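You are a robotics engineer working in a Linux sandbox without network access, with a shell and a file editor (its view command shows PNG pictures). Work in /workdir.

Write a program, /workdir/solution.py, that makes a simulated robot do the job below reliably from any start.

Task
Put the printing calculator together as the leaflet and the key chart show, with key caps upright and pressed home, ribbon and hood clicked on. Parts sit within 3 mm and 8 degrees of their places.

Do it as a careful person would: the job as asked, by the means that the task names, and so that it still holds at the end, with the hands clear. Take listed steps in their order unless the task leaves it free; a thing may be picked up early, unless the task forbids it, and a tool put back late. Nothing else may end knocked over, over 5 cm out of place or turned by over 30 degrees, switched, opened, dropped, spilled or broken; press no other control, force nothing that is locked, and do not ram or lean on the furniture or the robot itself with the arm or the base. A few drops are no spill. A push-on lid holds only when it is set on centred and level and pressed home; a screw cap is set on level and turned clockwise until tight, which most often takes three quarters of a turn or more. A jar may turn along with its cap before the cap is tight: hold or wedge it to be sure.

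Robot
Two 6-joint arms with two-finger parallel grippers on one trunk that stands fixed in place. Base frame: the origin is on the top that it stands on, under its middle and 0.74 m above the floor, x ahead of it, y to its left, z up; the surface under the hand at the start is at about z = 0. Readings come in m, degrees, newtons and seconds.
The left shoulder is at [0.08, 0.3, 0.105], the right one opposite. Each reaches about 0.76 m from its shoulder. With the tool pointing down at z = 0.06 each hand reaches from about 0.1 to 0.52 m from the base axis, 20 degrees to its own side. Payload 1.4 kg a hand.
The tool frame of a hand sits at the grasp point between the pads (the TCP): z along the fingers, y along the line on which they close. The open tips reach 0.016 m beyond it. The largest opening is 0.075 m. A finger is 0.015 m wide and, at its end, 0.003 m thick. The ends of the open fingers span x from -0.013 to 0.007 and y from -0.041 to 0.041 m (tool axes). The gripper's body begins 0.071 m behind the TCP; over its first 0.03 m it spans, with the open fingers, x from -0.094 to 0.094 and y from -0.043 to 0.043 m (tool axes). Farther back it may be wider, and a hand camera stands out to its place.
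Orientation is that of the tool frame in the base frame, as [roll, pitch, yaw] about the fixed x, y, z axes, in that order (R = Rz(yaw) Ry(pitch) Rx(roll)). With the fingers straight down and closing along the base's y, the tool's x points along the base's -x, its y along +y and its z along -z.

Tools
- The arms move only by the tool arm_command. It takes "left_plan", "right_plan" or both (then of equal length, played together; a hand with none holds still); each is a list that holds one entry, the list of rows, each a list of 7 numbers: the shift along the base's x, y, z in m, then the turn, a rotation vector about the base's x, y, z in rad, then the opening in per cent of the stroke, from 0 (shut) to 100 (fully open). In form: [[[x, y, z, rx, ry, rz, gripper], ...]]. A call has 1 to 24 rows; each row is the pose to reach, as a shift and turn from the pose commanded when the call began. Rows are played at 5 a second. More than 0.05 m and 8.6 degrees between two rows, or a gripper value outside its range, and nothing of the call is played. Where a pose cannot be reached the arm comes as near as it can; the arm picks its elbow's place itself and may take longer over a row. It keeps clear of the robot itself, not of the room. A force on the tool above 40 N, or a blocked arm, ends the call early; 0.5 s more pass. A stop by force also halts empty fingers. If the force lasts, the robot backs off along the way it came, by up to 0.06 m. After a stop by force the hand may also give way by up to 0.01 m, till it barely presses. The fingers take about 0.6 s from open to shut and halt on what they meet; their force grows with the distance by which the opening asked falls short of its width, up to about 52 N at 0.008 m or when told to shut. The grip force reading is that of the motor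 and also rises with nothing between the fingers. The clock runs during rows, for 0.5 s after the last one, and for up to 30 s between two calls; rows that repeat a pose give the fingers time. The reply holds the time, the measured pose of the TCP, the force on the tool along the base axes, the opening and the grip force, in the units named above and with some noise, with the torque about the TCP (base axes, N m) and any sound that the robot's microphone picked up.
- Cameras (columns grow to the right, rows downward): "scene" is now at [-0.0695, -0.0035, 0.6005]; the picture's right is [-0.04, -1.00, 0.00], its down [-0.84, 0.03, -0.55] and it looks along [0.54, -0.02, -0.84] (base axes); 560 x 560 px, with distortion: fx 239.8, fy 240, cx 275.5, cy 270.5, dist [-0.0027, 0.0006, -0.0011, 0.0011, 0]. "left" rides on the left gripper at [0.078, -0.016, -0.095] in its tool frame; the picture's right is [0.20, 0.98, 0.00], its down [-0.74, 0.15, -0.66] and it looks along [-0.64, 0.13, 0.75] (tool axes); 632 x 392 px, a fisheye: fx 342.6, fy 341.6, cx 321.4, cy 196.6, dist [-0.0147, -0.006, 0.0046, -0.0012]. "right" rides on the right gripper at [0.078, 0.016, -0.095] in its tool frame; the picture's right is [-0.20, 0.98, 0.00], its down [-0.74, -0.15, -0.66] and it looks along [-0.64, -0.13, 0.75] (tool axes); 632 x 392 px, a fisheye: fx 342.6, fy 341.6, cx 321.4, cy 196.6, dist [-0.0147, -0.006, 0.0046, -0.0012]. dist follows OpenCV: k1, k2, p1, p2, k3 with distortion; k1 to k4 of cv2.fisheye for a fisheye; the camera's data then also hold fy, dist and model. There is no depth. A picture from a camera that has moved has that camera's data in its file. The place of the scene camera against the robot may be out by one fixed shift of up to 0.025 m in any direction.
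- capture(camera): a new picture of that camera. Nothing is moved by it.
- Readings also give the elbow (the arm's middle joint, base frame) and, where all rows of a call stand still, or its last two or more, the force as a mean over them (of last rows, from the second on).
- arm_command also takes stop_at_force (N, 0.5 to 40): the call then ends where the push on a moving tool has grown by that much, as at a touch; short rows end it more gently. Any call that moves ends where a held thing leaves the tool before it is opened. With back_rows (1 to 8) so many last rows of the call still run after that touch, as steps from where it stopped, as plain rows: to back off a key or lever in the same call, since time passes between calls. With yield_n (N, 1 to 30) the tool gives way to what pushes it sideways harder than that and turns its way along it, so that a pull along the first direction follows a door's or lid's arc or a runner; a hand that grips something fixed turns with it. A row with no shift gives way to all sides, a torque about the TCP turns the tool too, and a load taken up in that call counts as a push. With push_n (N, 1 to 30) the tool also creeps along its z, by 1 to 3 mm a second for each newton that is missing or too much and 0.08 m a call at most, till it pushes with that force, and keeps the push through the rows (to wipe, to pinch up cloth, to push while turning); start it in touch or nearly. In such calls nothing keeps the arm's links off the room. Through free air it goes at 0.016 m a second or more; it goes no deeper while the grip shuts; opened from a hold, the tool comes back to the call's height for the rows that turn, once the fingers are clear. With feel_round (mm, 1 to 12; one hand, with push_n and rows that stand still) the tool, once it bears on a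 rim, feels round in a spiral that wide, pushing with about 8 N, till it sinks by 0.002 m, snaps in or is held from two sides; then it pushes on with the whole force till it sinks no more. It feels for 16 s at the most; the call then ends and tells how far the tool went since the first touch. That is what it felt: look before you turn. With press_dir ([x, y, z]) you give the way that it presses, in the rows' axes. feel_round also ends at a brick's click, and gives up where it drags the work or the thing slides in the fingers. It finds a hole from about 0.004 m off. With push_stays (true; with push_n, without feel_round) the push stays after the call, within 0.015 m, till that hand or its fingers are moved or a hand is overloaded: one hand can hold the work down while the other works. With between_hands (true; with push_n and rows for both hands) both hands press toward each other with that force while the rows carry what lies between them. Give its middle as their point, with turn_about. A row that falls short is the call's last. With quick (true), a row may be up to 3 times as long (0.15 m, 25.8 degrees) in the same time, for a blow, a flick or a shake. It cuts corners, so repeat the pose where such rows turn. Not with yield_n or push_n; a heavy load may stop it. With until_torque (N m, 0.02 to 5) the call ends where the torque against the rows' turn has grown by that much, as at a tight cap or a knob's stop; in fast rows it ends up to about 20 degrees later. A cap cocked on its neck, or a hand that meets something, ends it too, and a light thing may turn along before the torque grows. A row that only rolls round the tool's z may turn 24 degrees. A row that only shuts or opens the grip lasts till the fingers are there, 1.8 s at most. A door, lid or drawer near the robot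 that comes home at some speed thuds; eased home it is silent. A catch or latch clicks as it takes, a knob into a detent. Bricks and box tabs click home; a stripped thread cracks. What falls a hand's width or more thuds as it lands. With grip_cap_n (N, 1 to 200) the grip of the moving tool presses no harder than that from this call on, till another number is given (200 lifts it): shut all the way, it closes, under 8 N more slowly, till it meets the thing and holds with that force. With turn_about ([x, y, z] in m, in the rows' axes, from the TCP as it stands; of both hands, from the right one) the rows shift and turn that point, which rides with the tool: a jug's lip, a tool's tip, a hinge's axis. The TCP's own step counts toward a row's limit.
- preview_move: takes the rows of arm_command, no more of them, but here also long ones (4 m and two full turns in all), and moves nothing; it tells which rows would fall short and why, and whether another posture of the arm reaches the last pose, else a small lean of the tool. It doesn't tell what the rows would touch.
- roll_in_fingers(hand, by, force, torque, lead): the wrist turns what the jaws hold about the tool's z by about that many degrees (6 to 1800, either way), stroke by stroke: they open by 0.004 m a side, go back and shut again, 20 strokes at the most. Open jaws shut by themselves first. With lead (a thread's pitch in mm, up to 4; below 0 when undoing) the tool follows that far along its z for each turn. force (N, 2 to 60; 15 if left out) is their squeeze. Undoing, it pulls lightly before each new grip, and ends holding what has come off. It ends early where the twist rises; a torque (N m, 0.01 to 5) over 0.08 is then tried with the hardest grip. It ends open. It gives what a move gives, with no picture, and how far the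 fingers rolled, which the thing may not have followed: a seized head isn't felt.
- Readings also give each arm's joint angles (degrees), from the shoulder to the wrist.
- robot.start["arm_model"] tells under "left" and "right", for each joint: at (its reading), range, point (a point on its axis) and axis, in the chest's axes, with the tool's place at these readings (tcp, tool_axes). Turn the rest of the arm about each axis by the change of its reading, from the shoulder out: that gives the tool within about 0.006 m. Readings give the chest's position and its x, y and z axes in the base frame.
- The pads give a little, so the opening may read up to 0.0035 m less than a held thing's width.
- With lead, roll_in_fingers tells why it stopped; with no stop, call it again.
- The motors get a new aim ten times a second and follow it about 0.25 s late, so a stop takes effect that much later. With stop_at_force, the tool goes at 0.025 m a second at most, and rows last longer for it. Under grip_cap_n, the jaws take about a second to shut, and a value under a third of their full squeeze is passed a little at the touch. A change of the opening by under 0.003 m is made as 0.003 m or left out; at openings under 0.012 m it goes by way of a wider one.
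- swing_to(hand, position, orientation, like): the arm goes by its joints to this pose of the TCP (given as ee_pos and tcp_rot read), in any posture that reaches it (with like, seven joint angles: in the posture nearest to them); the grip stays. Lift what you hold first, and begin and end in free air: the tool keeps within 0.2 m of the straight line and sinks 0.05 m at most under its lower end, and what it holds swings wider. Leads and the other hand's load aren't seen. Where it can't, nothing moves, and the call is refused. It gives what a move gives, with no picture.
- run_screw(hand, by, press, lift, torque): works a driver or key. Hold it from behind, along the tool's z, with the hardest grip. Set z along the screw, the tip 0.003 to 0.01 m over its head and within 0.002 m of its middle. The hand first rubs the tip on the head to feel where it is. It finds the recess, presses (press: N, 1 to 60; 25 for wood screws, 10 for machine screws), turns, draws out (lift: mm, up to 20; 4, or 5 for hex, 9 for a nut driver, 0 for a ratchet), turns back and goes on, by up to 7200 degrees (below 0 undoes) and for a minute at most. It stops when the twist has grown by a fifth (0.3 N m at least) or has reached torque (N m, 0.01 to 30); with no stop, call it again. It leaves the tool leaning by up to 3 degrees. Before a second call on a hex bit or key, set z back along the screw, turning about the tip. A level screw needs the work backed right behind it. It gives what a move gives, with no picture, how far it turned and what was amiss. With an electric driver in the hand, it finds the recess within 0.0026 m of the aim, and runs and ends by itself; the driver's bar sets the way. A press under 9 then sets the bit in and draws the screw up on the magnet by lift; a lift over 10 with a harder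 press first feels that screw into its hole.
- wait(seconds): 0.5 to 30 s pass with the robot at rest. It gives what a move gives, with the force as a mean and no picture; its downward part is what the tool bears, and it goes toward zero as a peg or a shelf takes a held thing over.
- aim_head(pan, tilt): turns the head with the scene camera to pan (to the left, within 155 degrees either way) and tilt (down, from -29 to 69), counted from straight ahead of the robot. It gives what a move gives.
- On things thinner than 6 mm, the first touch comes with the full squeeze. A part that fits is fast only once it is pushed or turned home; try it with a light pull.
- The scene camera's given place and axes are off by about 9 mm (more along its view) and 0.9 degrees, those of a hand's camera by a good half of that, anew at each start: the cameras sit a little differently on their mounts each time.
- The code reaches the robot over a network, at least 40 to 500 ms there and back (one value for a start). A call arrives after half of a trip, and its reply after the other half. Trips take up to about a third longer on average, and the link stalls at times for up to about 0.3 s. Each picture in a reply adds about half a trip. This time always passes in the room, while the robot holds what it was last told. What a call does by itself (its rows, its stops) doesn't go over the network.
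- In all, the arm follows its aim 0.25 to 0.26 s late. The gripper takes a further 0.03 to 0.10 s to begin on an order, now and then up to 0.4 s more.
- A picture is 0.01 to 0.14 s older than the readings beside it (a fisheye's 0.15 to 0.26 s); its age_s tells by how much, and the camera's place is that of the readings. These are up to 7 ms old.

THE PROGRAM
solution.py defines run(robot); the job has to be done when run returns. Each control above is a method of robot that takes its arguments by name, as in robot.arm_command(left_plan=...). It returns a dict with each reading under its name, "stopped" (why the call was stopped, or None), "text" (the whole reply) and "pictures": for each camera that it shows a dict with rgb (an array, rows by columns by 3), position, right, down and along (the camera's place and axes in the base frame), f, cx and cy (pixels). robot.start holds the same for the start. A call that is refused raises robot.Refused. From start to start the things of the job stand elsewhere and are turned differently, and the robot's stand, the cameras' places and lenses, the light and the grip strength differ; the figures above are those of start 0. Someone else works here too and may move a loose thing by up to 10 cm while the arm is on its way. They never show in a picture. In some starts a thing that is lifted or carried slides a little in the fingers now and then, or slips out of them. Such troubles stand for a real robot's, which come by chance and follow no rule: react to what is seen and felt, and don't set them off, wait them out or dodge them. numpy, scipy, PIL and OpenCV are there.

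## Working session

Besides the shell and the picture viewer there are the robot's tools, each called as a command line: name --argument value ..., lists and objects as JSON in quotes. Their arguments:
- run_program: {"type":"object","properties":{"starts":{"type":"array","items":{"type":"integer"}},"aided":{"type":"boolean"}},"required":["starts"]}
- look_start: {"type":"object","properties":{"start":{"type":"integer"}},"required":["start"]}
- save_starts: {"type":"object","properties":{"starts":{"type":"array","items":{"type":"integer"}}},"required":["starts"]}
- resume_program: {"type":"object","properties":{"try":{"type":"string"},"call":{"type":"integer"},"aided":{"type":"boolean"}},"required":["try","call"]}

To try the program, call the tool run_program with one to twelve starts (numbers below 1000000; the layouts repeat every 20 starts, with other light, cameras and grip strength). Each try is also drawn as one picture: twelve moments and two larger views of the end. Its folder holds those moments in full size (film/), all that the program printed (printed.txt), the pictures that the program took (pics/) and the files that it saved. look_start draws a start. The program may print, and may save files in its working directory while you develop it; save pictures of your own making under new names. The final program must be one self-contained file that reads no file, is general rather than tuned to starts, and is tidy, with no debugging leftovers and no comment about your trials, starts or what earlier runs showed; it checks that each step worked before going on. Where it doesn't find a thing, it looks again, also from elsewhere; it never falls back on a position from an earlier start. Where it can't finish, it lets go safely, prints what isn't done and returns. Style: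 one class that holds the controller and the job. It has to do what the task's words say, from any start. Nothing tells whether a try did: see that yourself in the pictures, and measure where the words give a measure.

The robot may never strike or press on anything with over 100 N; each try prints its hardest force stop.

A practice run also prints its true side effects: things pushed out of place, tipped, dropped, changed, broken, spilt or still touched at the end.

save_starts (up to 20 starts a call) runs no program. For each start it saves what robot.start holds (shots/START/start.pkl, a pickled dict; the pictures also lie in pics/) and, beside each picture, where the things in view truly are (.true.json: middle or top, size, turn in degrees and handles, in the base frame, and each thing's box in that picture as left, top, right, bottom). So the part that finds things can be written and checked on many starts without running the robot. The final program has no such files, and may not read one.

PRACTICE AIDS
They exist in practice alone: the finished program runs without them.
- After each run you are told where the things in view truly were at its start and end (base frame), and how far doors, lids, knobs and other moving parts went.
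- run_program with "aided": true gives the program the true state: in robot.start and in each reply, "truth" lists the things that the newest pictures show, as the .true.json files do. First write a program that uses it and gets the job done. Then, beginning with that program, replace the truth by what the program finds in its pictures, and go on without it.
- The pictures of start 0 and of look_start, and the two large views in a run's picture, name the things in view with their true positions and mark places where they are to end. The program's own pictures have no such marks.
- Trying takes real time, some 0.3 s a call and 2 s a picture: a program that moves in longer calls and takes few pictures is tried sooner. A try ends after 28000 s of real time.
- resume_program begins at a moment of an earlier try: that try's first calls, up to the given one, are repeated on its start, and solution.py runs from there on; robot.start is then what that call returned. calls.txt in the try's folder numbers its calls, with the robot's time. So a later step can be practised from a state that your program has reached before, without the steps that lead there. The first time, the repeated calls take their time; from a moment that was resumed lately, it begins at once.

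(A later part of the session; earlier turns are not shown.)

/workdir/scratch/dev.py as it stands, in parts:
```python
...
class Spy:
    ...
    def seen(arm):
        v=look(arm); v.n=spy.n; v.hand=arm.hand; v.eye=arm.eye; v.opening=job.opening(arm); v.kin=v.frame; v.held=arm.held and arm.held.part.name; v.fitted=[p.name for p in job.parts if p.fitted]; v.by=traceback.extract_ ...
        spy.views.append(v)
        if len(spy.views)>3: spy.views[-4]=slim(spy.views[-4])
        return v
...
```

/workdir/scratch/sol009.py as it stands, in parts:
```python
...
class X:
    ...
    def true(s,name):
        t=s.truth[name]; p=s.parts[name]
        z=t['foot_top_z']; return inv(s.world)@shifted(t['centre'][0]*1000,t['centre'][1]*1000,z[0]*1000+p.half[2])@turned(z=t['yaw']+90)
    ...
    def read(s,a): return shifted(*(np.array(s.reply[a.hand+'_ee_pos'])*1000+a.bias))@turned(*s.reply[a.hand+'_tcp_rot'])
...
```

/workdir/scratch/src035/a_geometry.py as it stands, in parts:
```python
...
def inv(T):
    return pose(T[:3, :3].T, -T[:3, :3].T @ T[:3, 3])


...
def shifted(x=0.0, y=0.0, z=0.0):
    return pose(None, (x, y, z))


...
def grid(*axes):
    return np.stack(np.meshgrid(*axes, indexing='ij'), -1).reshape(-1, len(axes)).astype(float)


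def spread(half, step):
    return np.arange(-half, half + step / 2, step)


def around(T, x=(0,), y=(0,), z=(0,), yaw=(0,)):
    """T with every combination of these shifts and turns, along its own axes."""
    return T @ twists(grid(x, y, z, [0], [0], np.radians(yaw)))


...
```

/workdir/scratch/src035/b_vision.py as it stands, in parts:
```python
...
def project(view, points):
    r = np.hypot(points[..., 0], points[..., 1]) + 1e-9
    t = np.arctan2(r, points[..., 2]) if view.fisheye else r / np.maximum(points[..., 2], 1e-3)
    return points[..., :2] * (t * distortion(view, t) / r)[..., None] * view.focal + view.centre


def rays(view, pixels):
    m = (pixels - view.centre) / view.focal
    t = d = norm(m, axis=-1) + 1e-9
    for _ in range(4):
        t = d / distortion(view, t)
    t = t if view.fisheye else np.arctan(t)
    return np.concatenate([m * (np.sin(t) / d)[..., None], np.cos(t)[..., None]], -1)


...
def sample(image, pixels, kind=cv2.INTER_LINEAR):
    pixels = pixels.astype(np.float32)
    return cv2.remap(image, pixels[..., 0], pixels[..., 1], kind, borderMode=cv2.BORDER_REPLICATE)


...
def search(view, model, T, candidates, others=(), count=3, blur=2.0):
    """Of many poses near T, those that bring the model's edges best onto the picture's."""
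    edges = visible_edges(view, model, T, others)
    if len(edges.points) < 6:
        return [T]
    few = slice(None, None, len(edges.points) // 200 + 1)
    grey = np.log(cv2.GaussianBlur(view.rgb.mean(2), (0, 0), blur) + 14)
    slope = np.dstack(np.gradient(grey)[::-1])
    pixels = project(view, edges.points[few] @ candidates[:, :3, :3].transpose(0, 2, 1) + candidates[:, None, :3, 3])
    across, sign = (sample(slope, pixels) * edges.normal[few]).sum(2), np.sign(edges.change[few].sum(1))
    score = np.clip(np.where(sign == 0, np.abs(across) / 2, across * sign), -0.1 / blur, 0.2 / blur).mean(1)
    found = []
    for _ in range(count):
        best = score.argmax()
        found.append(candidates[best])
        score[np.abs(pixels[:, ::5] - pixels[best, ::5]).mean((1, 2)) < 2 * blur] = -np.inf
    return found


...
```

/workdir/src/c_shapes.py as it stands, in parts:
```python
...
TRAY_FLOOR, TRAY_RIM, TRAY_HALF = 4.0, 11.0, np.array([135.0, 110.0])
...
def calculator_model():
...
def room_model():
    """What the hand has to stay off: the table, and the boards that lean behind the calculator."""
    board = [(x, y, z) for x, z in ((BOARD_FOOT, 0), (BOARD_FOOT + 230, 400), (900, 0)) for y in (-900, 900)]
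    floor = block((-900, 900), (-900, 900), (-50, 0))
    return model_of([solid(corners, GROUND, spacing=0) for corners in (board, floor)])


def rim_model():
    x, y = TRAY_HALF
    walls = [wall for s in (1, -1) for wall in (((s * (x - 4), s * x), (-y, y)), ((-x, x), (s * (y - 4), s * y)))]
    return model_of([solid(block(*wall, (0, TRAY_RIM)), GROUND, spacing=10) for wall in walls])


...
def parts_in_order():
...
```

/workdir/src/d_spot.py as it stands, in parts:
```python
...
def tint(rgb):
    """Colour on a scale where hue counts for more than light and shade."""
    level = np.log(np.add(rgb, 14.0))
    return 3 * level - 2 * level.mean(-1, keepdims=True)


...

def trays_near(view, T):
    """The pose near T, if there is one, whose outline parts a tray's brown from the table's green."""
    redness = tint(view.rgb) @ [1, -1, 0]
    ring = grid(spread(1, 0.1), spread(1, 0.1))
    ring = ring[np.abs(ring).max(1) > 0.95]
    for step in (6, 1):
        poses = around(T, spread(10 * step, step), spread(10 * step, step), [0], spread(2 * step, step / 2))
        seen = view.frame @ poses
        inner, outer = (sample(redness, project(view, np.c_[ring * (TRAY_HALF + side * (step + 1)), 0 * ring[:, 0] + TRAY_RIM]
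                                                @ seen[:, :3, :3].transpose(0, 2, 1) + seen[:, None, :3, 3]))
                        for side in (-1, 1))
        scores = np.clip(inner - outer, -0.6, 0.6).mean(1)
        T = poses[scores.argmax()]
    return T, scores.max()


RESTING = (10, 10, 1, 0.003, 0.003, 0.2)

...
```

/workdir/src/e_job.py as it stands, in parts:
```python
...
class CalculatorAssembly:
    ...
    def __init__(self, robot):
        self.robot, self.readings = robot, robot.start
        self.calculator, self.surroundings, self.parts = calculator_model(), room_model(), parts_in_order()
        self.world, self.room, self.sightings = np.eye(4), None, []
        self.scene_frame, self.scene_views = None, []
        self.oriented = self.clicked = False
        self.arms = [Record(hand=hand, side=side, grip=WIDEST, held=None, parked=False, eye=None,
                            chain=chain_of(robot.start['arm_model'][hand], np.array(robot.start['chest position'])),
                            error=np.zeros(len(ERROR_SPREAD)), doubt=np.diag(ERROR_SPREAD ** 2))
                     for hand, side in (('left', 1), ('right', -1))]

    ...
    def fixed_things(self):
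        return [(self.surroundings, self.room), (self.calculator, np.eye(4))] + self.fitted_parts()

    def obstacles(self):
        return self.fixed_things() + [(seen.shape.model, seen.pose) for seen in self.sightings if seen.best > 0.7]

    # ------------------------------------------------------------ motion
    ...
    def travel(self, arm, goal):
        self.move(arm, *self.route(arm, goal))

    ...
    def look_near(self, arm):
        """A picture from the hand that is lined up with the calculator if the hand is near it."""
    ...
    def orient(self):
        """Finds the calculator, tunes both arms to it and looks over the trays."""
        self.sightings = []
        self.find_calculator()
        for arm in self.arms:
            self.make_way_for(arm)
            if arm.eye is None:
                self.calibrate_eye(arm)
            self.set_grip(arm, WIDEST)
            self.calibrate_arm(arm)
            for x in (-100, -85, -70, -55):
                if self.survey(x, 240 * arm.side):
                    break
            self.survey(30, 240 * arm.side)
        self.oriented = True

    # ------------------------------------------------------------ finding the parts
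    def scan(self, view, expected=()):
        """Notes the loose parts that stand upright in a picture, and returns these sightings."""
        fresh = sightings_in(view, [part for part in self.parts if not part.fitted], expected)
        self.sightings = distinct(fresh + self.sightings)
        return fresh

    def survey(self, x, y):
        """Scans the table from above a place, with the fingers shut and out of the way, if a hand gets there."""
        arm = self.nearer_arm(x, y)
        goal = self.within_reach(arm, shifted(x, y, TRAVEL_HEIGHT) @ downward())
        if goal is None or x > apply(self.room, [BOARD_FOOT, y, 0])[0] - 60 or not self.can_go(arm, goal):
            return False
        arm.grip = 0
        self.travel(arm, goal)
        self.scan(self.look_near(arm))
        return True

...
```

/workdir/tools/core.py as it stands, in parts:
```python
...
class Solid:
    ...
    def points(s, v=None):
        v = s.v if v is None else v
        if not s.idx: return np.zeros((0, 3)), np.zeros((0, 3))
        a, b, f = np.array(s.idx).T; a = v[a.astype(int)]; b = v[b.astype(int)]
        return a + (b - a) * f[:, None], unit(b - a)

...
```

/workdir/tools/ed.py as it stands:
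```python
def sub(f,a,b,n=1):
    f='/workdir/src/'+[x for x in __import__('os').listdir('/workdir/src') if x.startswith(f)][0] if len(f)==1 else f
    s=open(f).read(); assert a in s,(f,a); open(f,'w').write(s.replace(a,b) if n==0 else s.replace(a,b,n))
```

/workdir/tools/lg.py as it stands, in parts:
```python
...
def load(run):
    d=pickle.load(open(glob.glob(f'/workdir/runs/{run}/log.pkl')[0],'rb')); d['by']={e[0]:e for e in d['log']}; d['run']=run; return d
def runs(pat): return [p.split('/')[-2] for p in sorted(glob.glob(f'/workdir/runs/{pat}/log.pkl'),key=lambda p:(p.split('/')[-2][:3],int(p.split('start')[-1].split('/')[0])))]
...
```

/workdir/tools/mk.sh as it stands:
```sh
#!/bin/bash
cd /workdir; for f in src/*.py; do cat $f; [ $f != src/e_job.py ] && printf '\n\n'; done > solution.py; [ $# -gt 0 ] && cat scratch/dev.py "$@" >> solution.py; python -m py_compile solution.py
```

```bash
cd /workdir && sed -n 400,770p src/e_job.py
```

```text
        found.sort(key=lambda new: norm(new[1][0][:2] - last[:2]) / 400 - new[0])
        return [places for _, places in found if norm(places[0][:2] - last[:2]) < (350 if part.rolls else 220)][:5]

    def check_suspect(self, part, places):
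        """Takes a close look at something that may be the part, tumbled; returns a hold to set it down better."""
        views = self.views_of(places.mean(0) + (part.half.max() - 8) * UP)
        if len(views) < 2:
            return None
        found = tumbled_pose(views, part, places)
        upward = (found.pose @ found.shape.turn)[2]
        tilted = abs(upward[1]) > 0.1 if part.rolls else 0.7 < upward[2] < 0.99
        standing = [seen for view in views for seen in self.scan(view, [Record(pose=found.pose, shape=part)])
                    if seen.best > (0.7 if seen.shape.marks else 0.62) and gap_between(seen.pose, found.pose)[0] < 8
                    and not (tilted and reads_as(seen, part))]
        if standing or found.share < 0.62 or clearance(found.pose[None, :3, 3], self.fixed_things()) < 2.5:
            return None
        self.forget(found.pose)
        hold = self.plan_setting_down(part, found.shape, found.pose)
        if hold:
            self.hover_over(hold)
        return hold

    def follow_sightings(self, part):
        for _ in range(3):
            sighting = self.likeliest(part)
            yield sighting and self.check_sighting(part, sighting)

    def search_for(self, part):
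        """Looks for the part ever more widely, and yields what each look comes to: a hold, or None."""
        if not part.disturbed:
            yield from self.follow_sightings(part)
        for places in self.suspects(part) if part.last_seen is not None else ():
            yield self.check_suspect(part, places)
            yield from self.follow_sightings(part)
        for place in sorted(SEARCH_VIEWS, key=lambda place: part.last_seen is not None
                            and norm(part.last_seen[:2, 3] - place)):
            self.survey(*place)
            yield from self.follow_sightings(part)

    def approach(self, part):
        """Finds the part, wherever and however it lies, and returns a hold with the open hand above it."""
        for hold in filter(None, self.search_for(part)):
            return hold
        part.searches, self.oriented = part.searches + 1, False
        raise Setback(f'{part.name} is not to be found within reach')

    # ------------------------------------------------------------ planning

    def ease(self, arm, T):
        """A score for how easily the arm gets to a tool pose from above."""
        room = min(self.aim_for(arm, shifted(z=height) @ T).room for height in (0, 45))
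        return min(room, 10) / 2 if room > 2 else -np.inf

    def holds_on(self, part, shape, source, yaws, leans, tips):
        """The ways in which either arm may take a part, or its stand-in, with its camera in sight of it."""
        scene = self.obstacles()
        for grasp, width, awkward in grasps_on(shape, yaws, leans, tips):
            T = source @ grasp
            free, spare = max((freedom(T, (width - 2, width + spare / 2, width + spare), scene) + spare / 3, spare)
                              for spare in (24, 16, 10))
            for arm in self.arms if T[2, 2] < -0.78 and np.isfinite(free) else ():
                sight_line = np.linspace((T @ inv(arm.eye))[:3, 3], source[:3, 3], 12)[:-1]
                again = sum(hand == arm.hand and gap_between(grasp, tried)[1] < 8 for hand, tried in part.tried)
                merit = free + self.ease(arm, T) - awkward - 4 * again + 2 * (arm.side * source[1, 3] > 0)
                if np.isfinite(merit) and clearance(sight_line, scene) > 2:
                    yield Record(part=part, shape=shape, arm=arm, source=source, grasp=grasp, width=width,
                                 spare=spare, merit=merit, slid=False)

    def best_hold(self, holds):
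        """Of holds with their targets, the first one that keeps clear of the robot's body; or None."""
        return next((hold for hold in islice(holds, 60)
                     if all(self.can_go(hold.arm, T @ hold.grasp) for T in (hold.source, hold.target))), None)

    def plan_fitting(self, part, source):
        """A hold that suits both where the part stands and its seat."""
        yaws, scene = (90, -90) if part.rolls else QUARTERS, self.obstacles()
        holds = list(self.holds_on(part, part, source, yaws, (0, 5, 10, 20, 30), [part.tips, part.tips + 2]))
        for hold in holds:
            hold.target, T = part.seat, part.seat @ hold.grasp
            hold.merit += self.ease(hold.arm, T) + freedom(T, (hold.width - 2, hold.width + 7), scene)
        return self.best_hold(by_merit(holds))

    def find_room(self, hold):
        """Moves the hold's target to a spot on a tray that has room for the part and the hand, if there is one."""
        part, scene = hold.part, self.obstacles()
        others = np.vstack([apply(T, model.points) for model, T in scene])
        spots = sorted(REST_SPOTS, key=lambda spot: norm(apply(self.room, [*spot, 0]) - hold.source[:3, 3]))
        spots = part.home + spots if part.half.max() > 26 else spots
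        targets = (shifted(*apply(self.room, [*spot, TRAY_FLOOR])) @ hold.target for spot in spots)
        for target in islice((T for T in targets if clearance(others, [(hold.shape.model, T)], 25) > 20), 12):
            T = target @ hold.grasp
            if self.ease(hold.arm, T) > 2 and freedom(T, (hold.width, hold.width + 24), scene) > 6:
                hold.target = target
                return True
        return False

    def plan_setting_down(self, part, shape, source):
        """A hold that brings the part to a free spot on a tray, and nearer to upright and straight than it is."""
        plans, (grasp_lean, end_lean) = [], (96, 48) if part.rolls else (48, 36)
        for hold in self.holds_on(part, shape, source, QUARTERS, spread(grasp_lean, 12), [part.tips, part.tips + 4]):
            for turn in grid((0, 90, -90), spread(end_lean, 12)):
                target = pose((downward(*turn) @ inv(hold.grasp))[:3, :3])
                target[2, 3] = -apply(target, shape.model.solids[0].corners)[:, 2].min()
                plans.append(Record(**{**vars(hold), 'target': target, 'merit': hold.merit - work_left(shape, target)}))
        return self.best_hold(filter(self.find_room, by_merit(plans)[:500]))

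    # ------------------------------------------------------------ picking up and setting down

    def reach_down(self, arm, goal, pace):
        push = self.readings[arm.hand + '_ft_force'][2]
        self.move(arm, goal, pace=pace)
        if self.readings[arm.hand + '_ft_force'][2] > max(push, 0) + 9:
            raise Setback(f'the {arm.hand} hand has come down on something')

    def straddle(self, hold):
        """Lowers the open fingers round the part and centres them by sight; returns what they still miss by."""
        arm, part, shape, source = hold.arm, hold.part, hold.shape, hold.source
        self.reach_down(arm, shifted(z=2 * shape.half[2] + 4) @ source @ hold.grasp, 12)
        for tolerance in (1, 1.3, 1.6, 2):
            self.reach_down(arm, source @ hold.grasp, 8)
            view = self.look(arm)
            guess = view.frame @ hold.source
            found = locate(view, shape, guess, poses_near(guess, 7), (1.5, 1.5, 1.5, 0.01, 0.01, 0.2))
            if found.share < 0.6 and min(found.share, found.match) < 0.4 or misread(view, shape, found, self.parts):
                raise Setback(f'{part.name} does not lie between the fingers')
            source = inv(view.frame) @ found.pose
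            miss = untwist(inv(self.tool(arm)) @ source @ hold.grasp)
            if (np.abs(miss) < tolerance * np.array([2.2, 4, 1.8, 1, 1, 0.08])).all():
                hold.source = source
                return miss
        raise Setback(f'the fingers do not get round {part.name}')

    def pick_up(self, hold):
        arm, part, shape = hold.arm, hold.part, hold.shape
        if not part.disturbed:
            self.scene_views[1:] = [self.picture('scene')]
            part.home = [(inv(self.room) @ hold.source)[:2, 3]]
        part.last_seen, part.disturbed, self.clicked = hold.source, True, False
        try:
            miss = self.straddle(hold)
        except Setback:
            self.rise(arm, 40)
            raise
        hold.in_hand = shifted(z=-part.rides) @ twist(miss * [1, 0, 1, 0, 1, 0]) @ inv(hold.grasp)
        self.set_grip(arm, 0)
        if abs(self.opening(arm) - hold.width + 1) > (3 if hold.target is part.seat else 5):
            self.let_go(hold)
            raise Setback(f'{part.name} is askew between the fingers')
        arm.held, gripped = hold, self.opening(arm)
        self.rise(arm, max(20, shape.half[2] + 4))
        if part.rolls and self.opening(arm) < gripped - 0.6:
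            self.rise(arm, -10)
            self.let_go(hold)
            raise Setback(f'{part.name} is sliding out of the fingers')

    def let_go(self, hold):
        self.command(hold.arm, [-4 * DOWN] * 3)
        hold.arm.held = None
        self.set_grip(hold.arm, max(hold.width, self.opening(hold.arm)) + 9)
        self.rise(hold.arm, 35)

    def lower_and_let_go(self, hold, goal):
        self.move(hold.arm, goal, pace=5)
        hold.part.last_seen = goal @ hold.in_hand
        self.let_go(hold)

    def set_down(self, hold):
        goal = hold.target @ inv(hold.in_hand)
        self.carry(hold.arm, shifted(z=20) @ goal)
        self.lower_and_let_go(hold, shifted(z=-3) @ goal)

    def put_back(self, hold):
        """Takes a part that may hang anyhow in the fingers high over everything, back to where it stood."""
        goal = hold.source @ hold.grasp
        self.travel(hold.arm, shifted(z=25) @ goal)
        self.lower_and_let_go(hold, goal)

    def set_down_here(self, hold):
        """Lowers the part onto whatever lies under it, and lets go."""
        here, scene = self.tool(hold.arm), self.obstacles()
        points = np.vstack([hand_points(hold.width), apply(hold.in_hand, hold.shape.model.points)])
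        goals = (shifted(z=-depth) @ here for depth in range(0, 600, 2))
        self.lower_and_let_go(hold, next(T for T in goals if clearance(apply(T, points), scene) < 1))

    # ------------------------------------------------------------ fitting

    def held_pose(self, hold, view):
        """The held part's pose in the camera. A picture tells its bearing well, but hardly its distance."""
        eye, part = hold.arm.eye, hold.part
        expected = eye @ hold.in_hand
        sight = unit(expected[:3, 3]) @ expected[:3, :3]
        slack = np.diag(np.repeat([4, 0.03], 3) ** 2)
        slack[:3, :3] -= (4 ** 2 - 0.3 ** 2) * np.outer(sight, sight)
        found = locate(view, part, expected, eye @ around(np.eye(4), spread(4, 1)) @ hold.in_hand, slack)
        if found.share + found.match < 1.1 or gap_between(expected, found.pose)[0] > 2:
            depths = spread(9, 1) * max(1, part.half[2] / 12)
            slides = twists(grid(spread(6, 2), [0], depths, [0], np.radians(spread(30, 6)), [0]))
            guesses = eye @ shifted(*PAD) @ slides @ shifted(*-PAD) @ hold.in_hand
            slid = locate(view, part, expected, guesses, (1, 1, 5, 0.1, 0.1, 0.05))
            if slid.share + slid.match > max(1, found.share + found.match - 0.1):
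                found, hold.in_hand, hold.slid = slid, inv(eye) @ slid.pose, True
        if found.share + found.match < 1:
            raise Setback(f'{part.name} does not sit squarely between the fingers')
        return found.pose

    def watch(self, hold, guided=False):
        """A view with the poses of the tool and of the held part against the calculator.

        Once the part is between its guides, the arm's readings will do if too little of the calculator shows.
        """
        view = self.look(hold.arm)
        held = self.held_pose(hold, view)
        view.hiding.append((hold.part.model, held))
        if not (self.register(view) or guided or self.register(view, 30)):
            self.oriented = False
            raise Setback('the calculator is not where it was')
        view.hiding.pop()
        view.tool, view.part = inv(view.frame) @ hold.arm.eye, inv(view.frame) @ held
        return view

    def feel_depth(self, hold, view):
        """The part stands on its mount's rim: that known height tells how far from the camera it really is."""
        sight = unit((view.part - inv(view.frame))[:3, 3])
        farther = np.clip((hold.part.seat[2, 3] + hold.part.entry - view.part[2, 3]) / sight[2], -4, 4)
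        view.part = shifted(*farther * sight) @ view.part
        hold.in_hand, hold.slid = inv(view.tool) @ view.part, False

    def set_on(self, hold):
        """Lines the part up over its mount, lowers it and presses; where it lands on the rim, it tries again."""
        arm, part = hold.arm, hold.part

        def step_to(height):
            return step_between(view.tool, shifted(z=height) @ part.seat @ inv(view.part) @ view.tool)

        def offset():
            return (view.part - part.seat)[:3, 3]

        self.carry(arm, shifted(z=part.hover + 12) @ part.seat @ inv(hold.in_hand))
        view, level, stalls = self.watch(hold), None, 0
        self.learn(arm, view)
        for attempt in range(14):
            miss = norm(offset()[:2])
            lowering = level is not None or attempt > 0 and miss < 2
            target = (part.gate or -5) if lowering else part.hover
            step = step_to(target) * np.where(DOWN, 1, 1 if miss > 3 else 0.8)
            if level is not None:
                step[2] = target - level
            self.creep(arm, step, part.hover + 10 - target)
            view, level = self.watch(hold), target if lowering else None
            if lowering and part.gate and offset()[2] < part.gate + 4:
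                self.command(arm, [step_to(-5) * share for share in np.linspace(0.1, 1, 12)] + [step_to(-5)])
                view, level = self.watch(hold, guided=True), -5
            if (self.clicked or lowering and offset()[2] < 0.6 * part.entry) and self.press_home(arm, part):
                return
            if lowering and offset()[2] < 0.4 * part.entry and not hold.slid:
                stalls += 1
            elif lowering and not part.gate:
                self.feel_depth(hold, view)
            if stalls > 1:
                return
        raise Setback(f'{part.name} does not go onto its mount')

    def press_home(self, arm, part):
        for force in (part.press, part.press + 8) if part.press else ():
            self.push_down(arm, force)
            if self.clicked:
                break
        return self.clicked or not part.press

    def press_with_tips(self, hold):
        """Presses on top of a part that stands on its mount, with the fingers shut."""
        arm, part = hold.arm, hold.part
        goal = part.seat @ pose(hold.grasp[:3, :3], part.half[2] * UP) @ shifted(*-TIP)
        self.set_grip(arm, 0)
        self.move(arm, shifted(z=12) @ goal, pace=8)
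        self.look_near(arm)
        self.creep(arm, step_between(self.tool(arm), shifted(z=-4) @ goal), 20)
        self.press_home(arm, part)
        self.rise(arm, 35)

    def sits_right(self, view, part):
        seat = view.frame @ part.seat
        view = Record(**{**vars(view), 'hiding': [thing for thing in view.hiding if thing[0] is not part.model]})
        found = locate(view, part, seat, poses_near(seat, 4), (3, 3, 1, 0.03, 0.03, 0.1))
        distance, angle = gap_between(seat, found.pose)
        return (found.share + found.match > 0.9 and distance < 3 and angle < 8
                and not misread(view, part, found, self.parts))

    def is_in_place(self, part, views):
        """Whether the part shows on its seat, in these views or else from close by."""
        return (any(self.sits_right(view, part) for view in views)
                or any(self.sits_right(view, part) for view in self.views_of(part.seat[:3, 3])))

    def fit_part(self, hold):
        """Puts the held part on, lets go of it, and makes sure that it has clicked and sits as it should."""
        part = hold.part
        try:
            self.set_on(hold)
        except Setback:
            dropped_on = hold.arm.held is None and norm((part.last_seen - part.seat)[:2, 3]) < 8
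            if not (self.clicked or dropped_on):
                raise
        part.last_seen = part.seat
        self.let_go(hold)
        seated = self.is_in_place(part, [self.look_near(hold.arm)])
        if seated and part.press and not self.clicked:
            self.travel(hold.arm, shifted(z=35) @ part.seat @ hold.grasp)
            self.press_with_tips(hold)
            seated = self.clicked and self.is_in_place(part, [self.look_near(hold.arm)])
        part.fitted = seated

    # ------------------------------------------------------------ the whole job

    def attempt(self, step, *arguments):
        """Takes a step that may fail."""
        try:
            step(*arguments)
        except (Setback, self.robot.Refused) as setback:
            print('setback:', setback)

    def free_hands(self):
        for hold in [arm.held for arm in self.arms if arm.held]:
            self.attempt(self.put_back, hold)
            if hold.arm.held:
                self.set_down_here(hold)

    def install(self, part):
        """Fetches the part and fits it; where no hold suits its seat, it is set down in a better posture instead."""
        self.free_hands()
        if not self.oriented:
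            self.orient()
        hold = self.approach(part)
        self.pick_up(hold)
        if hold.target is part.seat:
            self.fit_part(hold)
        else:
            self.set_down(hold)

    def inspect(self):
        """Looks the calculator over once more; the ribbon is out of sight under the hood."""
        views = self.views_of(np.array([-50.0, 0.0, 60.0]))
        for part in self.parts[1:]:
            if not self.is_in_place(part, views):
                part.fitted, part.last_seen = False, part.seat

    def fit_all(self):
        for part in self.parts:
            for _ in range(ATTEMPTS):
                if not part.fitted and part.searches < 2:
                    self.attempt(self.install, part)
            if not part.fitted:
                raise Setback(f'{part.name} could not be fitted')

    def work(self):
        self.fit_all()
        self.attempt(self.inspect)
        self.fit_all()

    def assemble(self):
        self.attempt(self.work)
        self.attempt(self.free_hands)
        for arm in self.arms:
            self.attempt(self.park, arm)
        missing = [part.name for part in self.parts if not part.fitted]
        print('not done, still to be fitted: ' + ' '.join(missing) if missing else 'the calculator is put together')


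def run(robot):
    CalculatorAssembly(robot).assemble()
```

```bash
cd /workdir && cat scratch/t3.py scratch/putback.py scratch/e7.py scratch/dev.py tools/ed.py tools/st.py tools/sl.sh; ls
```

```text
import sys,time; sys.path.insert(0,'/workdir/tools')
from lg import *
np.set_printoptions(suppress=True,precision=1,linewidth=220)
for r in runs('03[2456]*')+runs('025*'):
    d=load(r)
    if 'truth' not in d['start']: continue
    t0={x['name'].split()[0]:x for x in d['start']['truth']}; o=np.array(t0['ribbon']['centre'][:2])*1000+[10,285]
    tr={}
    for e in d['log'][:200]:
        for t in e[3].get('truth',[]):
            if 'tray' in t['name']: tr.setdefault(t['name'].split()[0],(np.array(t['centre'][:2])*1000-o,t['yaw']+90))
    vs=[m for m in d['views'] if m['by']=='look_near'][:4]; out=[]
    for m in (vs[0],vs[2]):
        s=1 if m['hand']=='left' else -1; v=restore(d,m); t=time.time()
        T,sc=trays_near(v,shifted(-15,240*s)); k=tr.get('key' if s>0 else 'hood')
        out.append(f"{m['hand']} {T[:2,3]} {heading(T):.1f} score {sc:.2f} err {T[:2,3]-k[0] if k else None} {heading(T)-k[1] if k else 0:.1f} {time.time()-t:.1f}s")
    print(r,' | '.join(out)); load.cache_clear()
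def tweak(job):
    held_pose=job.held_pose; count={}
    def failing(hold,view):
        n=count[hold.part.name]=count.get(hold.part.name,0)+1
        if hold.part.name in ('ribbon','hood','roll','8','5') and n==2:
            job.spy.note('TWEAK bad fit',hold.part.name); raise Setback('bad fit')
        if hold.part.name in ('2',) and n==2:
            job.spy.note('TWEAK reorient',hold.part.name); job.oriented=False; raise Setback('lost')
        return held_pose(hold,view)
    job.held_pose=failing
    put_back=job.put_back
    def pb(hold):
        if hold.part.name=='5' and not count.get('pb'):
            count['pb']=1; job.travel(hold.arm,shifted(-30,130,100)@hold.grasp); job.spy.note('TWEAK set down here'); raise Setback('no way back')
        return put_back(hold)
    job.put_back=pb
def body(job):
    notes=open('notes.txt','w'); spy=job.spy
    def note(*a): print(spy.n,*a,file=notes,flush=True)
    spy.note=note
    def wrap(name,after):
        f=getattr(job,name)
        def g(*a,**k):
            try: r=f(*a,**k)
            except Setback as e: note('!!',name,e); raise
            after(r,*a); return r
        setattr(job,name,g)
    V=lambda:spy.views[-1]
    Q=lambda:'q %.2f %.2f'%(V().located.share,V().located.match)
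    R=lambda:'reg %.2f %d'%(V().found.share,V().found.count) if hasattr(V(),'found') else 'noreg'
    def yl(T): return '%.0f/%.0f'%(np.degrees(np.arctan2(-T[0,1],T[1,1])),np.degrees(np.arctan2(np.cross(T[:3,1],UP)@T[:3,2],-T[2,2])))
    def planned(h): return h and f'{h.arm.hand[0]}{yl(h.grasp)} spare {h.spare} merit {h.merit:.0f}'
    wrap('plan_fitting',lambda r,p,s:note('== plan',p.name,planned(r),show(s)))
    wrap('plan_setting_down',lambda r,p,sh,s:note('== move',p.name,planned(r),show(s@sh.turn),r and f'tool {yl(s@r.grasp)} -> {yl(r.target@r.grasp)} at {r.target[:3,3]} left {work_left(sh,r.target):.0f}'))
    wrap('scan',lambda r,*a:note('scan',' '.join('%s:%.2f'%(max(s.matches,key=s.matches.get),s.best) for s in r)))
    wrap('pick_up',lambda r,h:note('picked',Q(),untwist(h.in_hand@h.grasp)[[0,2,4]]*[1,1,57],round(job.opening(h.arm),1)))
    wrap('watch',lambda r,h,*a:note('  off',step_between(h.part.seat,r.part)*K,'inhand',untwist(inv(r.tool)@r.part@h.grasp)[[0,1,2,4]]*[1,1,1,57],Q(),R(),'F',job.readings[h.arm.hand+'_ft_force']))
    wrap('feel_depth',lambda r,h,v:note('  felt',step_between(h.part.seat,v.part)[:3]))
    wrap('press_home',lambda r,a,p:note('  pressed',r)); wrap('press_with_tips',lambda r,h:note('!! tips',job.clicked))
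    wrap('creep',lambda r,a,s,l:l>24.5 and note('  mode c'))
    wrap('suspects',lambda r,p:note('suspects',[(x[0].round().tolist(),x[-1].round().tolist(),len(x)) for x in r]))
    wrap('move_frame',lambda r,T:note('FRAME',show(T)))
    wrap('set_on',lambda *a:0); wrap('approach',lambda *a:0); wrap('lower_and_let_go',lambda r,h,T:note('set down',T[:3,3])); wrap('put_back',lambda r,h:note('!! put back'))
    wrap('sits_right',lambda r,v,p:note('seen' if p.fitted else 'sits',p.name,r,step_between(p.seat,inv(v.frame)@LAST[0].pose)*K,'q %.2f %.2f'%(LAST[0].share,LAST[0].match),R()))
    for name,after in (('tumbled_pose',lambda r:note('tumbled %.2f %.2f %d'%(r.share,r.merit,r.flat),show(r.pose@r.shape.turn))),):
        def g(*a,f=globals()[name],after=after): r=f(*a); after(r); return r
        globals()[name]=g
    try: tweak(job); job.assemble()
    except BaseException as e: print('FAILED',repr(e)); note(traceback.format_exc())
def run(robot): spied(robot,body)
def tweak(job): pass


# ================= development only
import pickle, time, traceback
np.set_printoptions(suppress=True,linewidth=220,precision=2)
K=np.repeat([1,57.3],3)
def show(T): return f'{T[:3,3]} {Rotation.from_matrix(T[:3,:3]).as_euler("xyz",degrees=True)}'
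NAMES=dict(zero='0',one='1',two='2',three='3',four='4',five='5',six='6',seven='7',eight='8',nine='9',plus='+',minus='-',total='T',printer='hood',paper='roll',ribbon='ribbon')
class Spy:
    def __init__(s,robot):
        s.robot=robot; s.start=robot.start; s.Refused=robot.Refused; s.log=[]; s.n=0; s.views=[]; s.note=lambda *a:0
    def __getattr__(s,name):
        f=getattr(s.robot,name)
        def call(**k):
            s.n+=1
            if s.n>MAXCALLS: raise KeyboardInterrupt
            r=f(**k); s.log.append((s.n,name,k,r))
            extra=[l for l in r['text'].split('\n') if not l.startswith(('left_','right_','chest','head','clock','left joints','right joints','truth','stops so far'))] if name=='arm_command' else []
            if r['stopped'] or extra: s.note('   #',name,str(r['stopped'])[:150],str(extra)[:300])
            return r
        return call
LAST=[0]; MAXCALLS=1000
_locate,_sightings_in,_fit=locate,sightings_in,fit
def locate(view,part,guess,*a):
    r=LAST[0]=_locate(view,part,guess,*a); view.located=r; view.name=part.name; view.guess=guess; return r
def sightings_in(view,*a):
    r=_sightings_in(view,*a); view.fresh=[Record(**{**vars(s),'shape':s.shape.name}) for s in r]; return r
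def fit(view,model,*a,**k):
    r=_fit(view,model,*a,**k)
    if len(model.solids)>20 and r.share>=getattr(view,'found',r).share: view.found=r
    return r
def spied(robot,body):
    spy=Spy(robot); job=CalculatorAssembly(spy); look=job.look; t0=time.process_time()
    def seen(arm):
        v=look(arm); v.n=spy.n; v.hand=arm.hand; v.eye=arm.eye; v.opening=job.opening(arm); v.kin=v.frame; v.held=arm.held and arm.held.part.name; v.fitted=[p.name for p in job.parts if p.fitted]; v.by=traceback.extract_stack()[-2].name; v.world=job.world
        spy.views.append(v)
        if len(spy.views)>3: spy.views[-4]=slim(spy.views[-4])
        return v
    slim=lambda v:v if isinstance(v,dict) else {k:x for k,x in vars(v).items() if k not in('rgb','light','hiding')}
    job.look=seen; job.spy=spy
    try: body(job)
    finally:
        print('calls',spy.n,'pictures',len(spy.views),'cpu',round(time.process_time()-t0),'clock',job.readings['clock'])
        pickle.dump(dict(start=spy.start,log=spy.log,views=[slim(v) for v in spy.views],world=job.world),open('log.pkl','wb'))
def sub(f,a,b,n=1):
    f='/workdir/src/'+[x for x in __import__('os').listdir('/workdir/src') if x.startswith(f)][0] if len(f)==1 else f
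    s=open(f).read(); assert a in s,(f,a); open(f,'w').write(s.replace(a,b) if n==0 else s.replace(a,b,n))
"""st.py RUN: one line per start: tries per part, and anything unusual"""
import sys,glob,re
for f in sorted(glob.glob(f'/workdir/runs/{sys.argv[1]}_*/notes.txt'),key=lambda p:int(p.split('start')[-1].split('/')[0])):
    out=[];odd=[];n=0;plan=''
    for l in open(f):
        w=l.split()
        if '== plan' in l: plan=w[4]; n=0
        if ' mode ' in l: n+=1
        if ' sits ' in l: out.append(f"{w[2]}{'' if w[3]=='True' else '!'}:{plan[0]}{plan.split('/')[-1]}"+(f"c{n}" if n else ''))
        if '!!' in l or '== move' in l or 'TWEAK' in l or 'pop' in l or 'thud' in l or 'FRAME' in l and int(w[0])>20 or 'Error' in l or ' # ' in l and 'snap' not in l: odd.append(re.sub(' +',' ',l.strip())[:200])
    print(f.split('/')[-2],' '.join(out)); [print('     ',o) for o in odd[:int(sys.argv[2]) if len(sys.argv)>2 else 12]]
#!/bin/bash
# sl.sh RUN [n]: what happened after injected slips
cd /workdir; for f in $(ls -d runs/$1_* | sort -t t -k3 -n); do echo "-- $f"; awk '/TWEAK/{f=1} /Traceback/{exit} f' $f/notes.txt | grep -v 'mode\|scan\| off \|felt\|pressed\|set down\|has slipped\|snap' | sed 's/  */ /g; s/\[ /[/g; s/\.0\([],]\)/\1/g; s/spare.. [0-9]* merit//; s/ spare [0-9]* merit//; s/\(sits [^ ]* [A-Za-z]*\).*/\1/' | cut -c1-150 | head -${2:-20}; done
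__pycache__
pics
runs
scratch
shots
solution.py
src
start0
tools
```

```bash
cd /workdir && python - <<'E'
import sys; sys.path.insert(0,'tools')
from ed import sub
s=open('src/d_spot.py').read()
a=s.index('def trays_near'); b=s.index('RESTING = ')
new='''def tray_near(view, T):
    """The pose near T whose outline parts a tray's brown from the table's green; or None."""
    redness, ring = tint(view.rgb) @ [1, -1, 0], grid(spread(1, 0.1), spread(1, 0.1), [1])
    ring = ring[np.abs(ring[:, :2]).max(1) > 0.95]
    for step in (6, 1):
        poses = around(T, spread(10 * step, step), spread(10 * step, step), [0], spread(2 * step, step / 2))
        inner, outer = (sample(redness, project_all(view, view.frame @ poses, ring * [*TRAY_HALF + margin, TRAY_RIM]))
                        for margin in (-step - 1, step + 1))
        scores = np.clip(inner - outer, -0.6, 0.6).mean(1)
        T = poses[scores.argmax()]
    return T if scores.max() > 0.15 else None


'''
open('src/d_spot.py','w').write(s[:a]+new+s[b:])
sub('a','''def rays(view, pixels):''','''def project_all(view, poses, points):
    return project(view, points @ poses[:, :3, :3].transpose(0, 2, 1) + poses[:, None, :3, 3])


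def rays(view, pixels):''') if 'def rays' in open('src/a_geometry.py').read() else sub('b','''def rays(view, pixels):''','''def project_all(view, poses, points):
    return project(view, points @ poses[:, :3, :3].transpose(0, 2, 1) + poses[:, None, :3, 3])


def rays(view, pixels):''')
sub('b','''project(view, edges.points[few] @ candidates[:, :3, :3].transpose(0, 2, 1) + candidates[:, None, :3, 3])''','''project_all(view, candidates, edges.points[few])''')
sub('e','''        self.calculator, self.surroundings, self.parts = calculator_model(), room_model(), parts_in_order()
''','''        self.calculator, self.surroundings, self.rim = calculator_model(), room_model(), rim_model()
        self.parts, self.trays = parts_in_order(), {}
''')
sub('e','''        return self.fixed_things() + [(seen.shape.model, seen.pose) for seen in self.sightings if seen.best > 0.7]
''','''        loose = [(seen.shape.model, seen.pose) for seen in self.sightings if seen.best > 0.7]
        return self.fixed_things() + loose + [(self.rim, self.room @ T) for T in self.trays.values()]
''')
sub('e','''            for x in (-100, -85, -70, -55):
                if self.survey(x, 240 * arm.side):
                    break
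            self.survey(30, 240 * arm.side)
        self.oriented = True
''','''            self.look_over_tray(arm.side)
        self.oriented = True

    def look_over_tray(self, side):
        """Notes the parts on the tray at one side of the calculator, and where its rim runs."""
        view = next(filter(None, (self.survey(x, 240 * side) for x in (-100, -85, -70, -55))), None)
        tray = view and tray_near(view, self.room @ shifted(-15, 240 * side))
        if tray is not None:
            self.trays[side] = inv(self.room) @ tray
        self.survey(30, 240 * side)
''')
sub('e','''        """Scans the table from above a place, with the fingers shut and out of the way, if a hand gets there."""''','''        """Scans the table from above a place, with the fingers shut; returns the view if a hand gets there."""''')
sub('e','''            return False
        arm.grip = 0
        self.travel(arm, goal)
        self.scan(self.look_near(arm))
        return True
''','''            return None
        arm.grip = 0
        self.travel(arm, goal)
        view = self.look_near(arm)
        self.scan(view)
        return view
''')
E
awk 'length>120' src/*.py; tools/mk.sh; sed -i 's/T,sc=trays_near(v,shifted(-15,240\*s))/T=tray_near(v,shifted(-15,240*s)); sc=0/' scratch/t3.py; python scratch/t3.py | cut -c1-220
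python - <<'E'
import json,glob
for n in (0,1,2,3):
    f=glob.glob(f'/workdir/shots/{n}/pics/*scene*.true.json')[0]
    d=json.load(open(f)); d=d if isinstance(d,list) else d.get('things',d)
    print(n,[(t['name'],[round(c*1000) for c in t['centre']],round(t['yaw'])) for t in d if any(k in t['name'] for k in('tray','hood','roll','ribbon'))])
E
```

```text
032_start1 left [-11. 233.] -0.5 score 0.00 err None 0.0 0.1s | right [ -12.3 -233.2] -1.0 score 0.00 err None 0.0 0.2s
032_start2 left [-26. 231.] -1.5 score 0.00 err None 0.0 0.1s | right [ -11. -236.] 0.0 score 0.00 err None 0.0 0.1s
032_start3 left [-33. 239.] 1.0 score 0.00 err None 0.0 0.1s | right [  -9. -234.] -0.5 score 0.00 err None 0.0 0.1s
032_start6 left [-26. 270.] 1.0 score 0.00 err [-4.  5.] 1.0 0.1s | right [  -9. -233.] 0.0 score 0.00 err [ 1. -3.] 0.0 0.1s
032_start7 left [-25.  251.9] -3.5 score 0.00 err None 0.0 0.1s | right [ -12. -235.] -0.5 score 0.00 err None 0.0 0.1s
032_start9 left [-27. 249.] 0.5 score 0.00 err [-2.  2.] 0.5 0.1s | right [ -11.  -233.2] -1.0 score 0.00 err [-1.  -3.2] -1.0 0.1s
034_start210 left [-16. 268.] -0.5 score 0.00 err None 0.0 0.1s | right [ -13. -235.] -0.5 score 0.00 err [-3. -5.] -0.5 0.1s
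034_start303 left [-33. 237.] 0.5 score 0.00 err None 0.0 0.1s | right [ -10. -234.] 0.0 score 0.00 err [ 0. -4.] 0.0 0.1s
034_start304 left [-19.7 247.1] 2.5 score 0.00 err None 0.0 0.1s | right [ -10.2 -231.9] -1.0 score 0.00 err [-0.2 -1.9] -1.0 0.1s
034_start305 left [-16. 247.] 0.0 score 0.00 err None 0.0 0.1s | right [ -10. -235.] 0.0 score 0.00 err [ 0. -5.] 0.0 0.1s
035_start0 left [-26.1 247.1] 1.0 score 0.00 err [-0.1  3.1] 1.0 0.1s | right [ -11.  -234.1] 1.0 score 0.00 err [-1.  -4.1] 1.0 0.1s
035_start2 left [-25.8 230.9] -1.5 score 0.00 err [-1.8  4.9] 0.5 0.1s | right [ -10. -235.] 0.0 score 0.00 err [ 0. -5.] 0.0 0.1s
035_start3 left [-30. 239.] 0.5 score 0.00 err [-2.  5.] 0.5 0.1s | right [  -9. -234.] 0.5 score 0.00 err [ 1. -4.] 0.5 0.1s
035_start6 left [-27. 270.] 1.0 score 0.00 err [-5.  5.] 1.0 0.1s | right [ -11. -233.] 0.0 score 0.00 err [-1. -3.] 0.0 0.1s
035_start7 left [-25.9 252.9] -3.5 score 0.00 err [-1.9  3.9] 0.5 0.1s | right [ -13. -234.] 0.0 score 0.00 err [-3. -4.] 0.0 0.1s
035_start10 left [-18. 270.] -1.0 score 0.00 err [-2.  3.] 0.0 0.1s | right [ -11. -235.] -1.0 score 0.00 err [-1. -5.] -1.0 0.1s
036_start2 left [-28. 230.] -1.0 score 0.00 err [-4.  4.] 1.0 0.1s | right [ -12. -236.] -0.5 score 0.00 err [-2. -6.] -0.5 0.1s
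036_start9 left [-27. 250.] 0.5 score 0.00 err [-2.  3.] 0.5 0.1s | right [ -10. -234.] 0.0 score 0.00 err [ 0. -4.] 0.0 0.1s
036_start304 left [-19.1 247.1] 3.0 score 0.00 err [-1.1  7.1] 0.0 0.1s | right [ -10.2 -231.9] -1.0 score 0.00 err [-0.2 -1.9] -1.0 0.1s
025_start0 left [-27.1 247. ] 1.0 score 0.00 err None 0.0 0.1s | right [ -10.  -234.1] 1.0 score 0.00 err None 0.0 0.1s
025_start2 left [-27. 231.] -1.0 score 0.00 err None 0.0 0.1s | right [ -12. -236.] 0.0 score 0.00 err None 0.0 0.1s
025_start3 left [-34. 239.] 0.5 score 0.00 err [-6.  5.] 0.5 0.1s | right [  -9. -234.] -1.0 score 0.00 err [ 1. -4.] -1.0 0.1s
025_start6 left [-26. 269.] 0.5 score 0.00 err None 0.0 0.1s | right [ -11.2 -231.9] -1.0 score 0.00 err None 0.0 0.1s
025_start7 left [-25.  252.9] -3.0 score 0.00 err [-1.   3.9] 1.0 0.1s | right [ -14. -234.] 0.0 score 0.00 err [-4. -4.] 0.0 0.1s
025_start8 left [-12. 236.] 0.0 score 0.00 err None 0.0 0.1s | right [ -11. -234.] 0.0 score 0.00 err None 0.0 0.1s
0 [('paper roll', [340, -185, 28], -90), ('ribbon cassette', [340, -285, 12], -90), ('printer hood', [423, -230, 16], -90)]
1 [('paper roll', [340, -235, 28], -90), ('ribbon cassette', [340, -335, 12], -90), ('printer hood', [423, -280, 16], -90)]
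2 [('paper roll', [290, -185, 28], -90), ('ribbon cassette', [290, -285, 12], -90), ('printer hood', [373, -230, 16], -90)]
3 [('paper roll', [340, -85, 28], -90), ('ribbon cassette', [340, -185, 12], -90), ('printer hood', [423, -130, 16], -90)]
```

```bash
cd /workdir && python - <<'E'
import sys; sys.path.insert(0,'tools')
from ed import sub
sub('e','''[(hold.shape.model, T)], 25) > 20), 12)''','''[(hold.shape.model, T)], 25) > 17), 12)''')
E
tools/mk.sh scratch/e7.py scratch/putback.py
```

```text
(no output)
```

run_program --starts '[2,9]' --aided true

```text
start 2: the program ran to its end; ended at 1443 s after 648 calls; force stops 0; side effects: none; picture: runs/037_start2/film.png
truly, at the start (base frame, m): paper roll middle [0.29, -0.185, 0.028], turned -90.0 degrees; zero key cap middle [0.178, 0.229, 0.011], turned -100.0 degrees; one key cap middle [0.296, 0.225, 0.011], turned -93.0 degrees; two key cap middle [0.205, -0.17, 0.011], turned 6.0 degrees; three key cap middle [0.354, 0.163, 0.011], turned -96.0 degrees; four key cap middle [0.236, 0.227, 0.011], turned -179.0 degrees; five key cap middle [0.357, 0.283, 0.011], turned -99.0 degrees; six key cap middle [0.205, -0.29, 0.011], turned -90.0 degrees; seven key cap middle [0.294, 0.165, 0.011], turned 5.0 degrees; eight key cap middle [0.205, -0.23, 0.011], turned -93.0 degrees; nine key cap middle [0.297, 0.285, 0.011], turned -178.0 degrees; total key cap middle [0.234, 0.167, 0.011], turned -98.0 degrees; plus key cap middle [0.355, 0.223, 0.011], turned -91.0 degrees; minus key cap middle [0.237, 0.287, 0.011], turned 6.0 degrees; ribbon cassette middle [0.29, -0.285, 0.012], turned -90.0 degrees; printer hood middle [0.373, -0.23, 0.016], turned -90.0 degrees
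truly, at the end (base frame, m): paper roll middle [0.407, 0.0, 0.078], turned -90.0 degrees; zero key cap middle [0.195, 0.021, 0.04], turned -89.0 degrees; one key cap middle [0.226, 0.052, 0.046], turned -90.0 degrees; two key cap middle [0.226, 0.021, 0.046], turned -90.0 degrees; three key cap middle [0.226, -0.01, 0.046], turned -90.0 degrees; four key cap middle [0.257, 0.052, 0.052], turned -90.0 degrees; five key cap middle [0.257, 0.021, 0.052], turned -91.0 degrees; six key cap middle [0.257, -0.01, 0.052], turned -89.0 degrees; seven key cap middle [0.288, 0.052, 0.058], turned -90.0 degrees; eight key cap middle [0.288, 0.021, 0.058], turned -90.0 degrees; nine key cap middle [0.288, -0.01, 0.058], turned -90.0 degrees; total key cap middle [0.226, -0.05, 0.046], turned -90.0 degrees; plus key cap middle [0.257, -0.05, 0.052], turned -90.0 degrees; minus key cap middle [0.288, -0.05, 0.058], turned -90.0 degrees; printer hood middle [0.339, 0.0, 0.062], turned -90.0 degrees; hood tray middle [0.29, -0.23, 0.006], turned -90.0 degrees
setback: bad fit
setback: bad fit
setback: bad fit
setback: bad fit
setback: bad fit
setback: no way back
setback: lost
the calculator is put together
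calls 648 pictures 178 cpu 319 clock 1443.2

start 9: the program ran to its end; ended at 1556 s after 731 calls; force stops 0; side effects: none; picture: runs/037_start9/film.png
truly, at the start (base frame, m): paper roll middle [0.34, -0.085, 0.028], turned -90.0 degrees; zero key cap middle [0.227, 0.347, 0.011], turned -98.0 degrees; one key cap middle [0.345, 0.347, 0.011], turned -91.0 degrees; two key cap middle [0.255, -0.07, 0.011], turned 6.0 degrees; three key cap middle [0.405, 0.288, 0.011], turned -94.0 degrees; four key cap middle [0.285, 0.347, 0.011], turned -177.0 degrees; five key cap middle [0.405, 0.408, 0.011], turned -97.0 degrees; six key cap middle [0.255, -0.19, 0.011], turned -90.0 degrees; seven key cap middle [0.345, 0.287, 0.011], turned 7.0 degrees; eight key cap middle [0.255, -0.13, 0.011], turned -93.0 degrees; nine key cap middle [0.345, 0.407, 0.011], turned -176.0 degrees; total key cap middle [0.285, 0.287, 0.011], turned -96.0 degrees; plus key cap middle [0.405, 0.348, 0.011], turned -89.0 degrees; minus key cap middle [0.285, 0.407, 0.011], turned 8.0 degrees; ribbon cassette middle [0.34, -0.185, 0.012], turned -90.0 degrees; printer hood middle [0.423, -0.13, 0.016], turned -90.0 degrees
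truly, at the end (base frame, m): paper roll middle [0.457, 0.101, 0.078], turned -90.0 degrees; zero key cap middle [0.245, 0.121, 0.04], turned -90.0 degrees; one key cap middle [0.276, 0.152, 0.046], turned -90.0 degrees; two key cap middle [0.276, 0.121, 0.046], turned -90.0 degrees; three key cap middle [0.276, 0.09, 0.046], turned -90.0 degrees; four key cap middle [0.307, 0.152, 0.052], turned -90.0 degrees; five key cap middle [0.307, 0.121, 0.052], turned -90.0 degrees; six key cap middle [0.307, 0.09, 0.052], turned -91.0 degrees; seven key cap middle [0.338, 0.152, 0.058], turned -90.0 degrees; eight key cap middle [0.338, 0.121, 0.058], turned -90.0 degrees; nine key cap middle [0.338, 0.09, 0.058], turned -90.0 degrees; total key cap middle [0.276, 0.05, 0.046], turned -89.0 degrees; plus key cap middle [0.307, 0.05, 0.052], turned -90.0 degrees; minus key cap middle [0.338, 0.05, 0.058], turned -89.0 degrees; printer hood middle [0.389, 0.1, 0.062], turned -90.0 degrees; key tray middle [0.325, 0.347, 0.006], turned -90.0 degrees
setback: bad fit
setback: bad fit
setback: bad fit
setback: bad fit
setback: bad fit
setback: no way back
setback: lost
setback: the left hand does not see the calculator
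the calculator is put together
calls 731 pictures 196 cpu 394 clock 1555.8
```

```bash
cd /workdir && python tools/st.py 037 40 | cut -c1-190
```

```text
037_start2 ribbon:r20c1 hood:r20c1 roll:r20c1 7:l0c1 8:r20c1 9:l10c3 -:l20c1 4:l10c1 5:l20c2 6:r5c2 +:l10c1 1:l10c2 2:r20c1 3:l10c1 T:l10c3 0:l10c1
      47 TWEAK bad fit ribbon
      47 !! watch bad fit
      47 !! set_on bad fit
      52 !! put back
      96 TWEAK bad fit hood
      96 !! watch bad fit
      96 !! set_on bad fit
      101 !! put back
      147 TWEAK bad fit roll
      147 !! watch bad fit
      147 !! set_on bad fit
      152 !! put back
      227 TWEAK bad fit 8
      227 !! watch bad fit
      227 !! set_on bad fit
      232 !! put back
      356 TWEAK bad fit 5
      356 !! watch bad fit
      356 !! set_on bad fit
      357 TWEAK set down here
      496 TWEAK reorient 2
      496 !! watch lost
      496 !! set_on lost
      501 !! put back
      504 FRAME [ 3.27 -0.02 1.7 ] [ 0.02 0.09 -0.03]
037_start9 ribbon:r30c4 hood:r30c1 roll:l20c2 7:l0c1 8:l20c2 9:l10c1 -:l10c1 4:l10c1 5:l20c1 6:r20c1 +:l10c1 1:l10c1 2:r30c1 3:l10c2 T:l10c1 0:l5c1
      46 TWEAK bad fit ribbon
      46 !! watch bad fit
      46 !! set_on bad fit
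      51 !! put back
      105 TWEAK bad fit hood
      105 !! watch bad fit
      105 !! set_on bad fit
      110 !! put back
      159 TWEAK bad fit roll
      159 !! watch bad fit
      159 !! set_on bad fit
      164 !! put back
      256 TWEAK bad fit 8
      256 !! watch bad fit
      256 !! set_on bad fit
      261 !! put back
      386 TWEAK bad fit 5
      386 !! watch bad fit
      386 !! set_on bad fit
      387 TWEAK set down here
      401 == move 5 l-0/0 spare 24 merit -21 [-32.2 123.6 8.25] [ -95.96 -89.62 -175.38] tool 89/0 -> 90/0 at [ 0. 195. 12.3] left 40
      425 == move 5 l-0/-12 spare 24 merit 17 [ 1.63 194.67 11.49] [165.1 89.34 76.22] tool -89/-13 -> -0/36 at [ 0. 195. 14.24] left 8
      562 TWEAK reorient 2
      562 !! watch lost
      562 !! set_on lost
      567 !! put back
      570 FRAME [ 14.74 0.7 -11.95] [ 0.12 -0.08 0.32]
      586 FRAME [ 0.08 -0. -12.11] [ 0.11 -0.07 -0.02]
```

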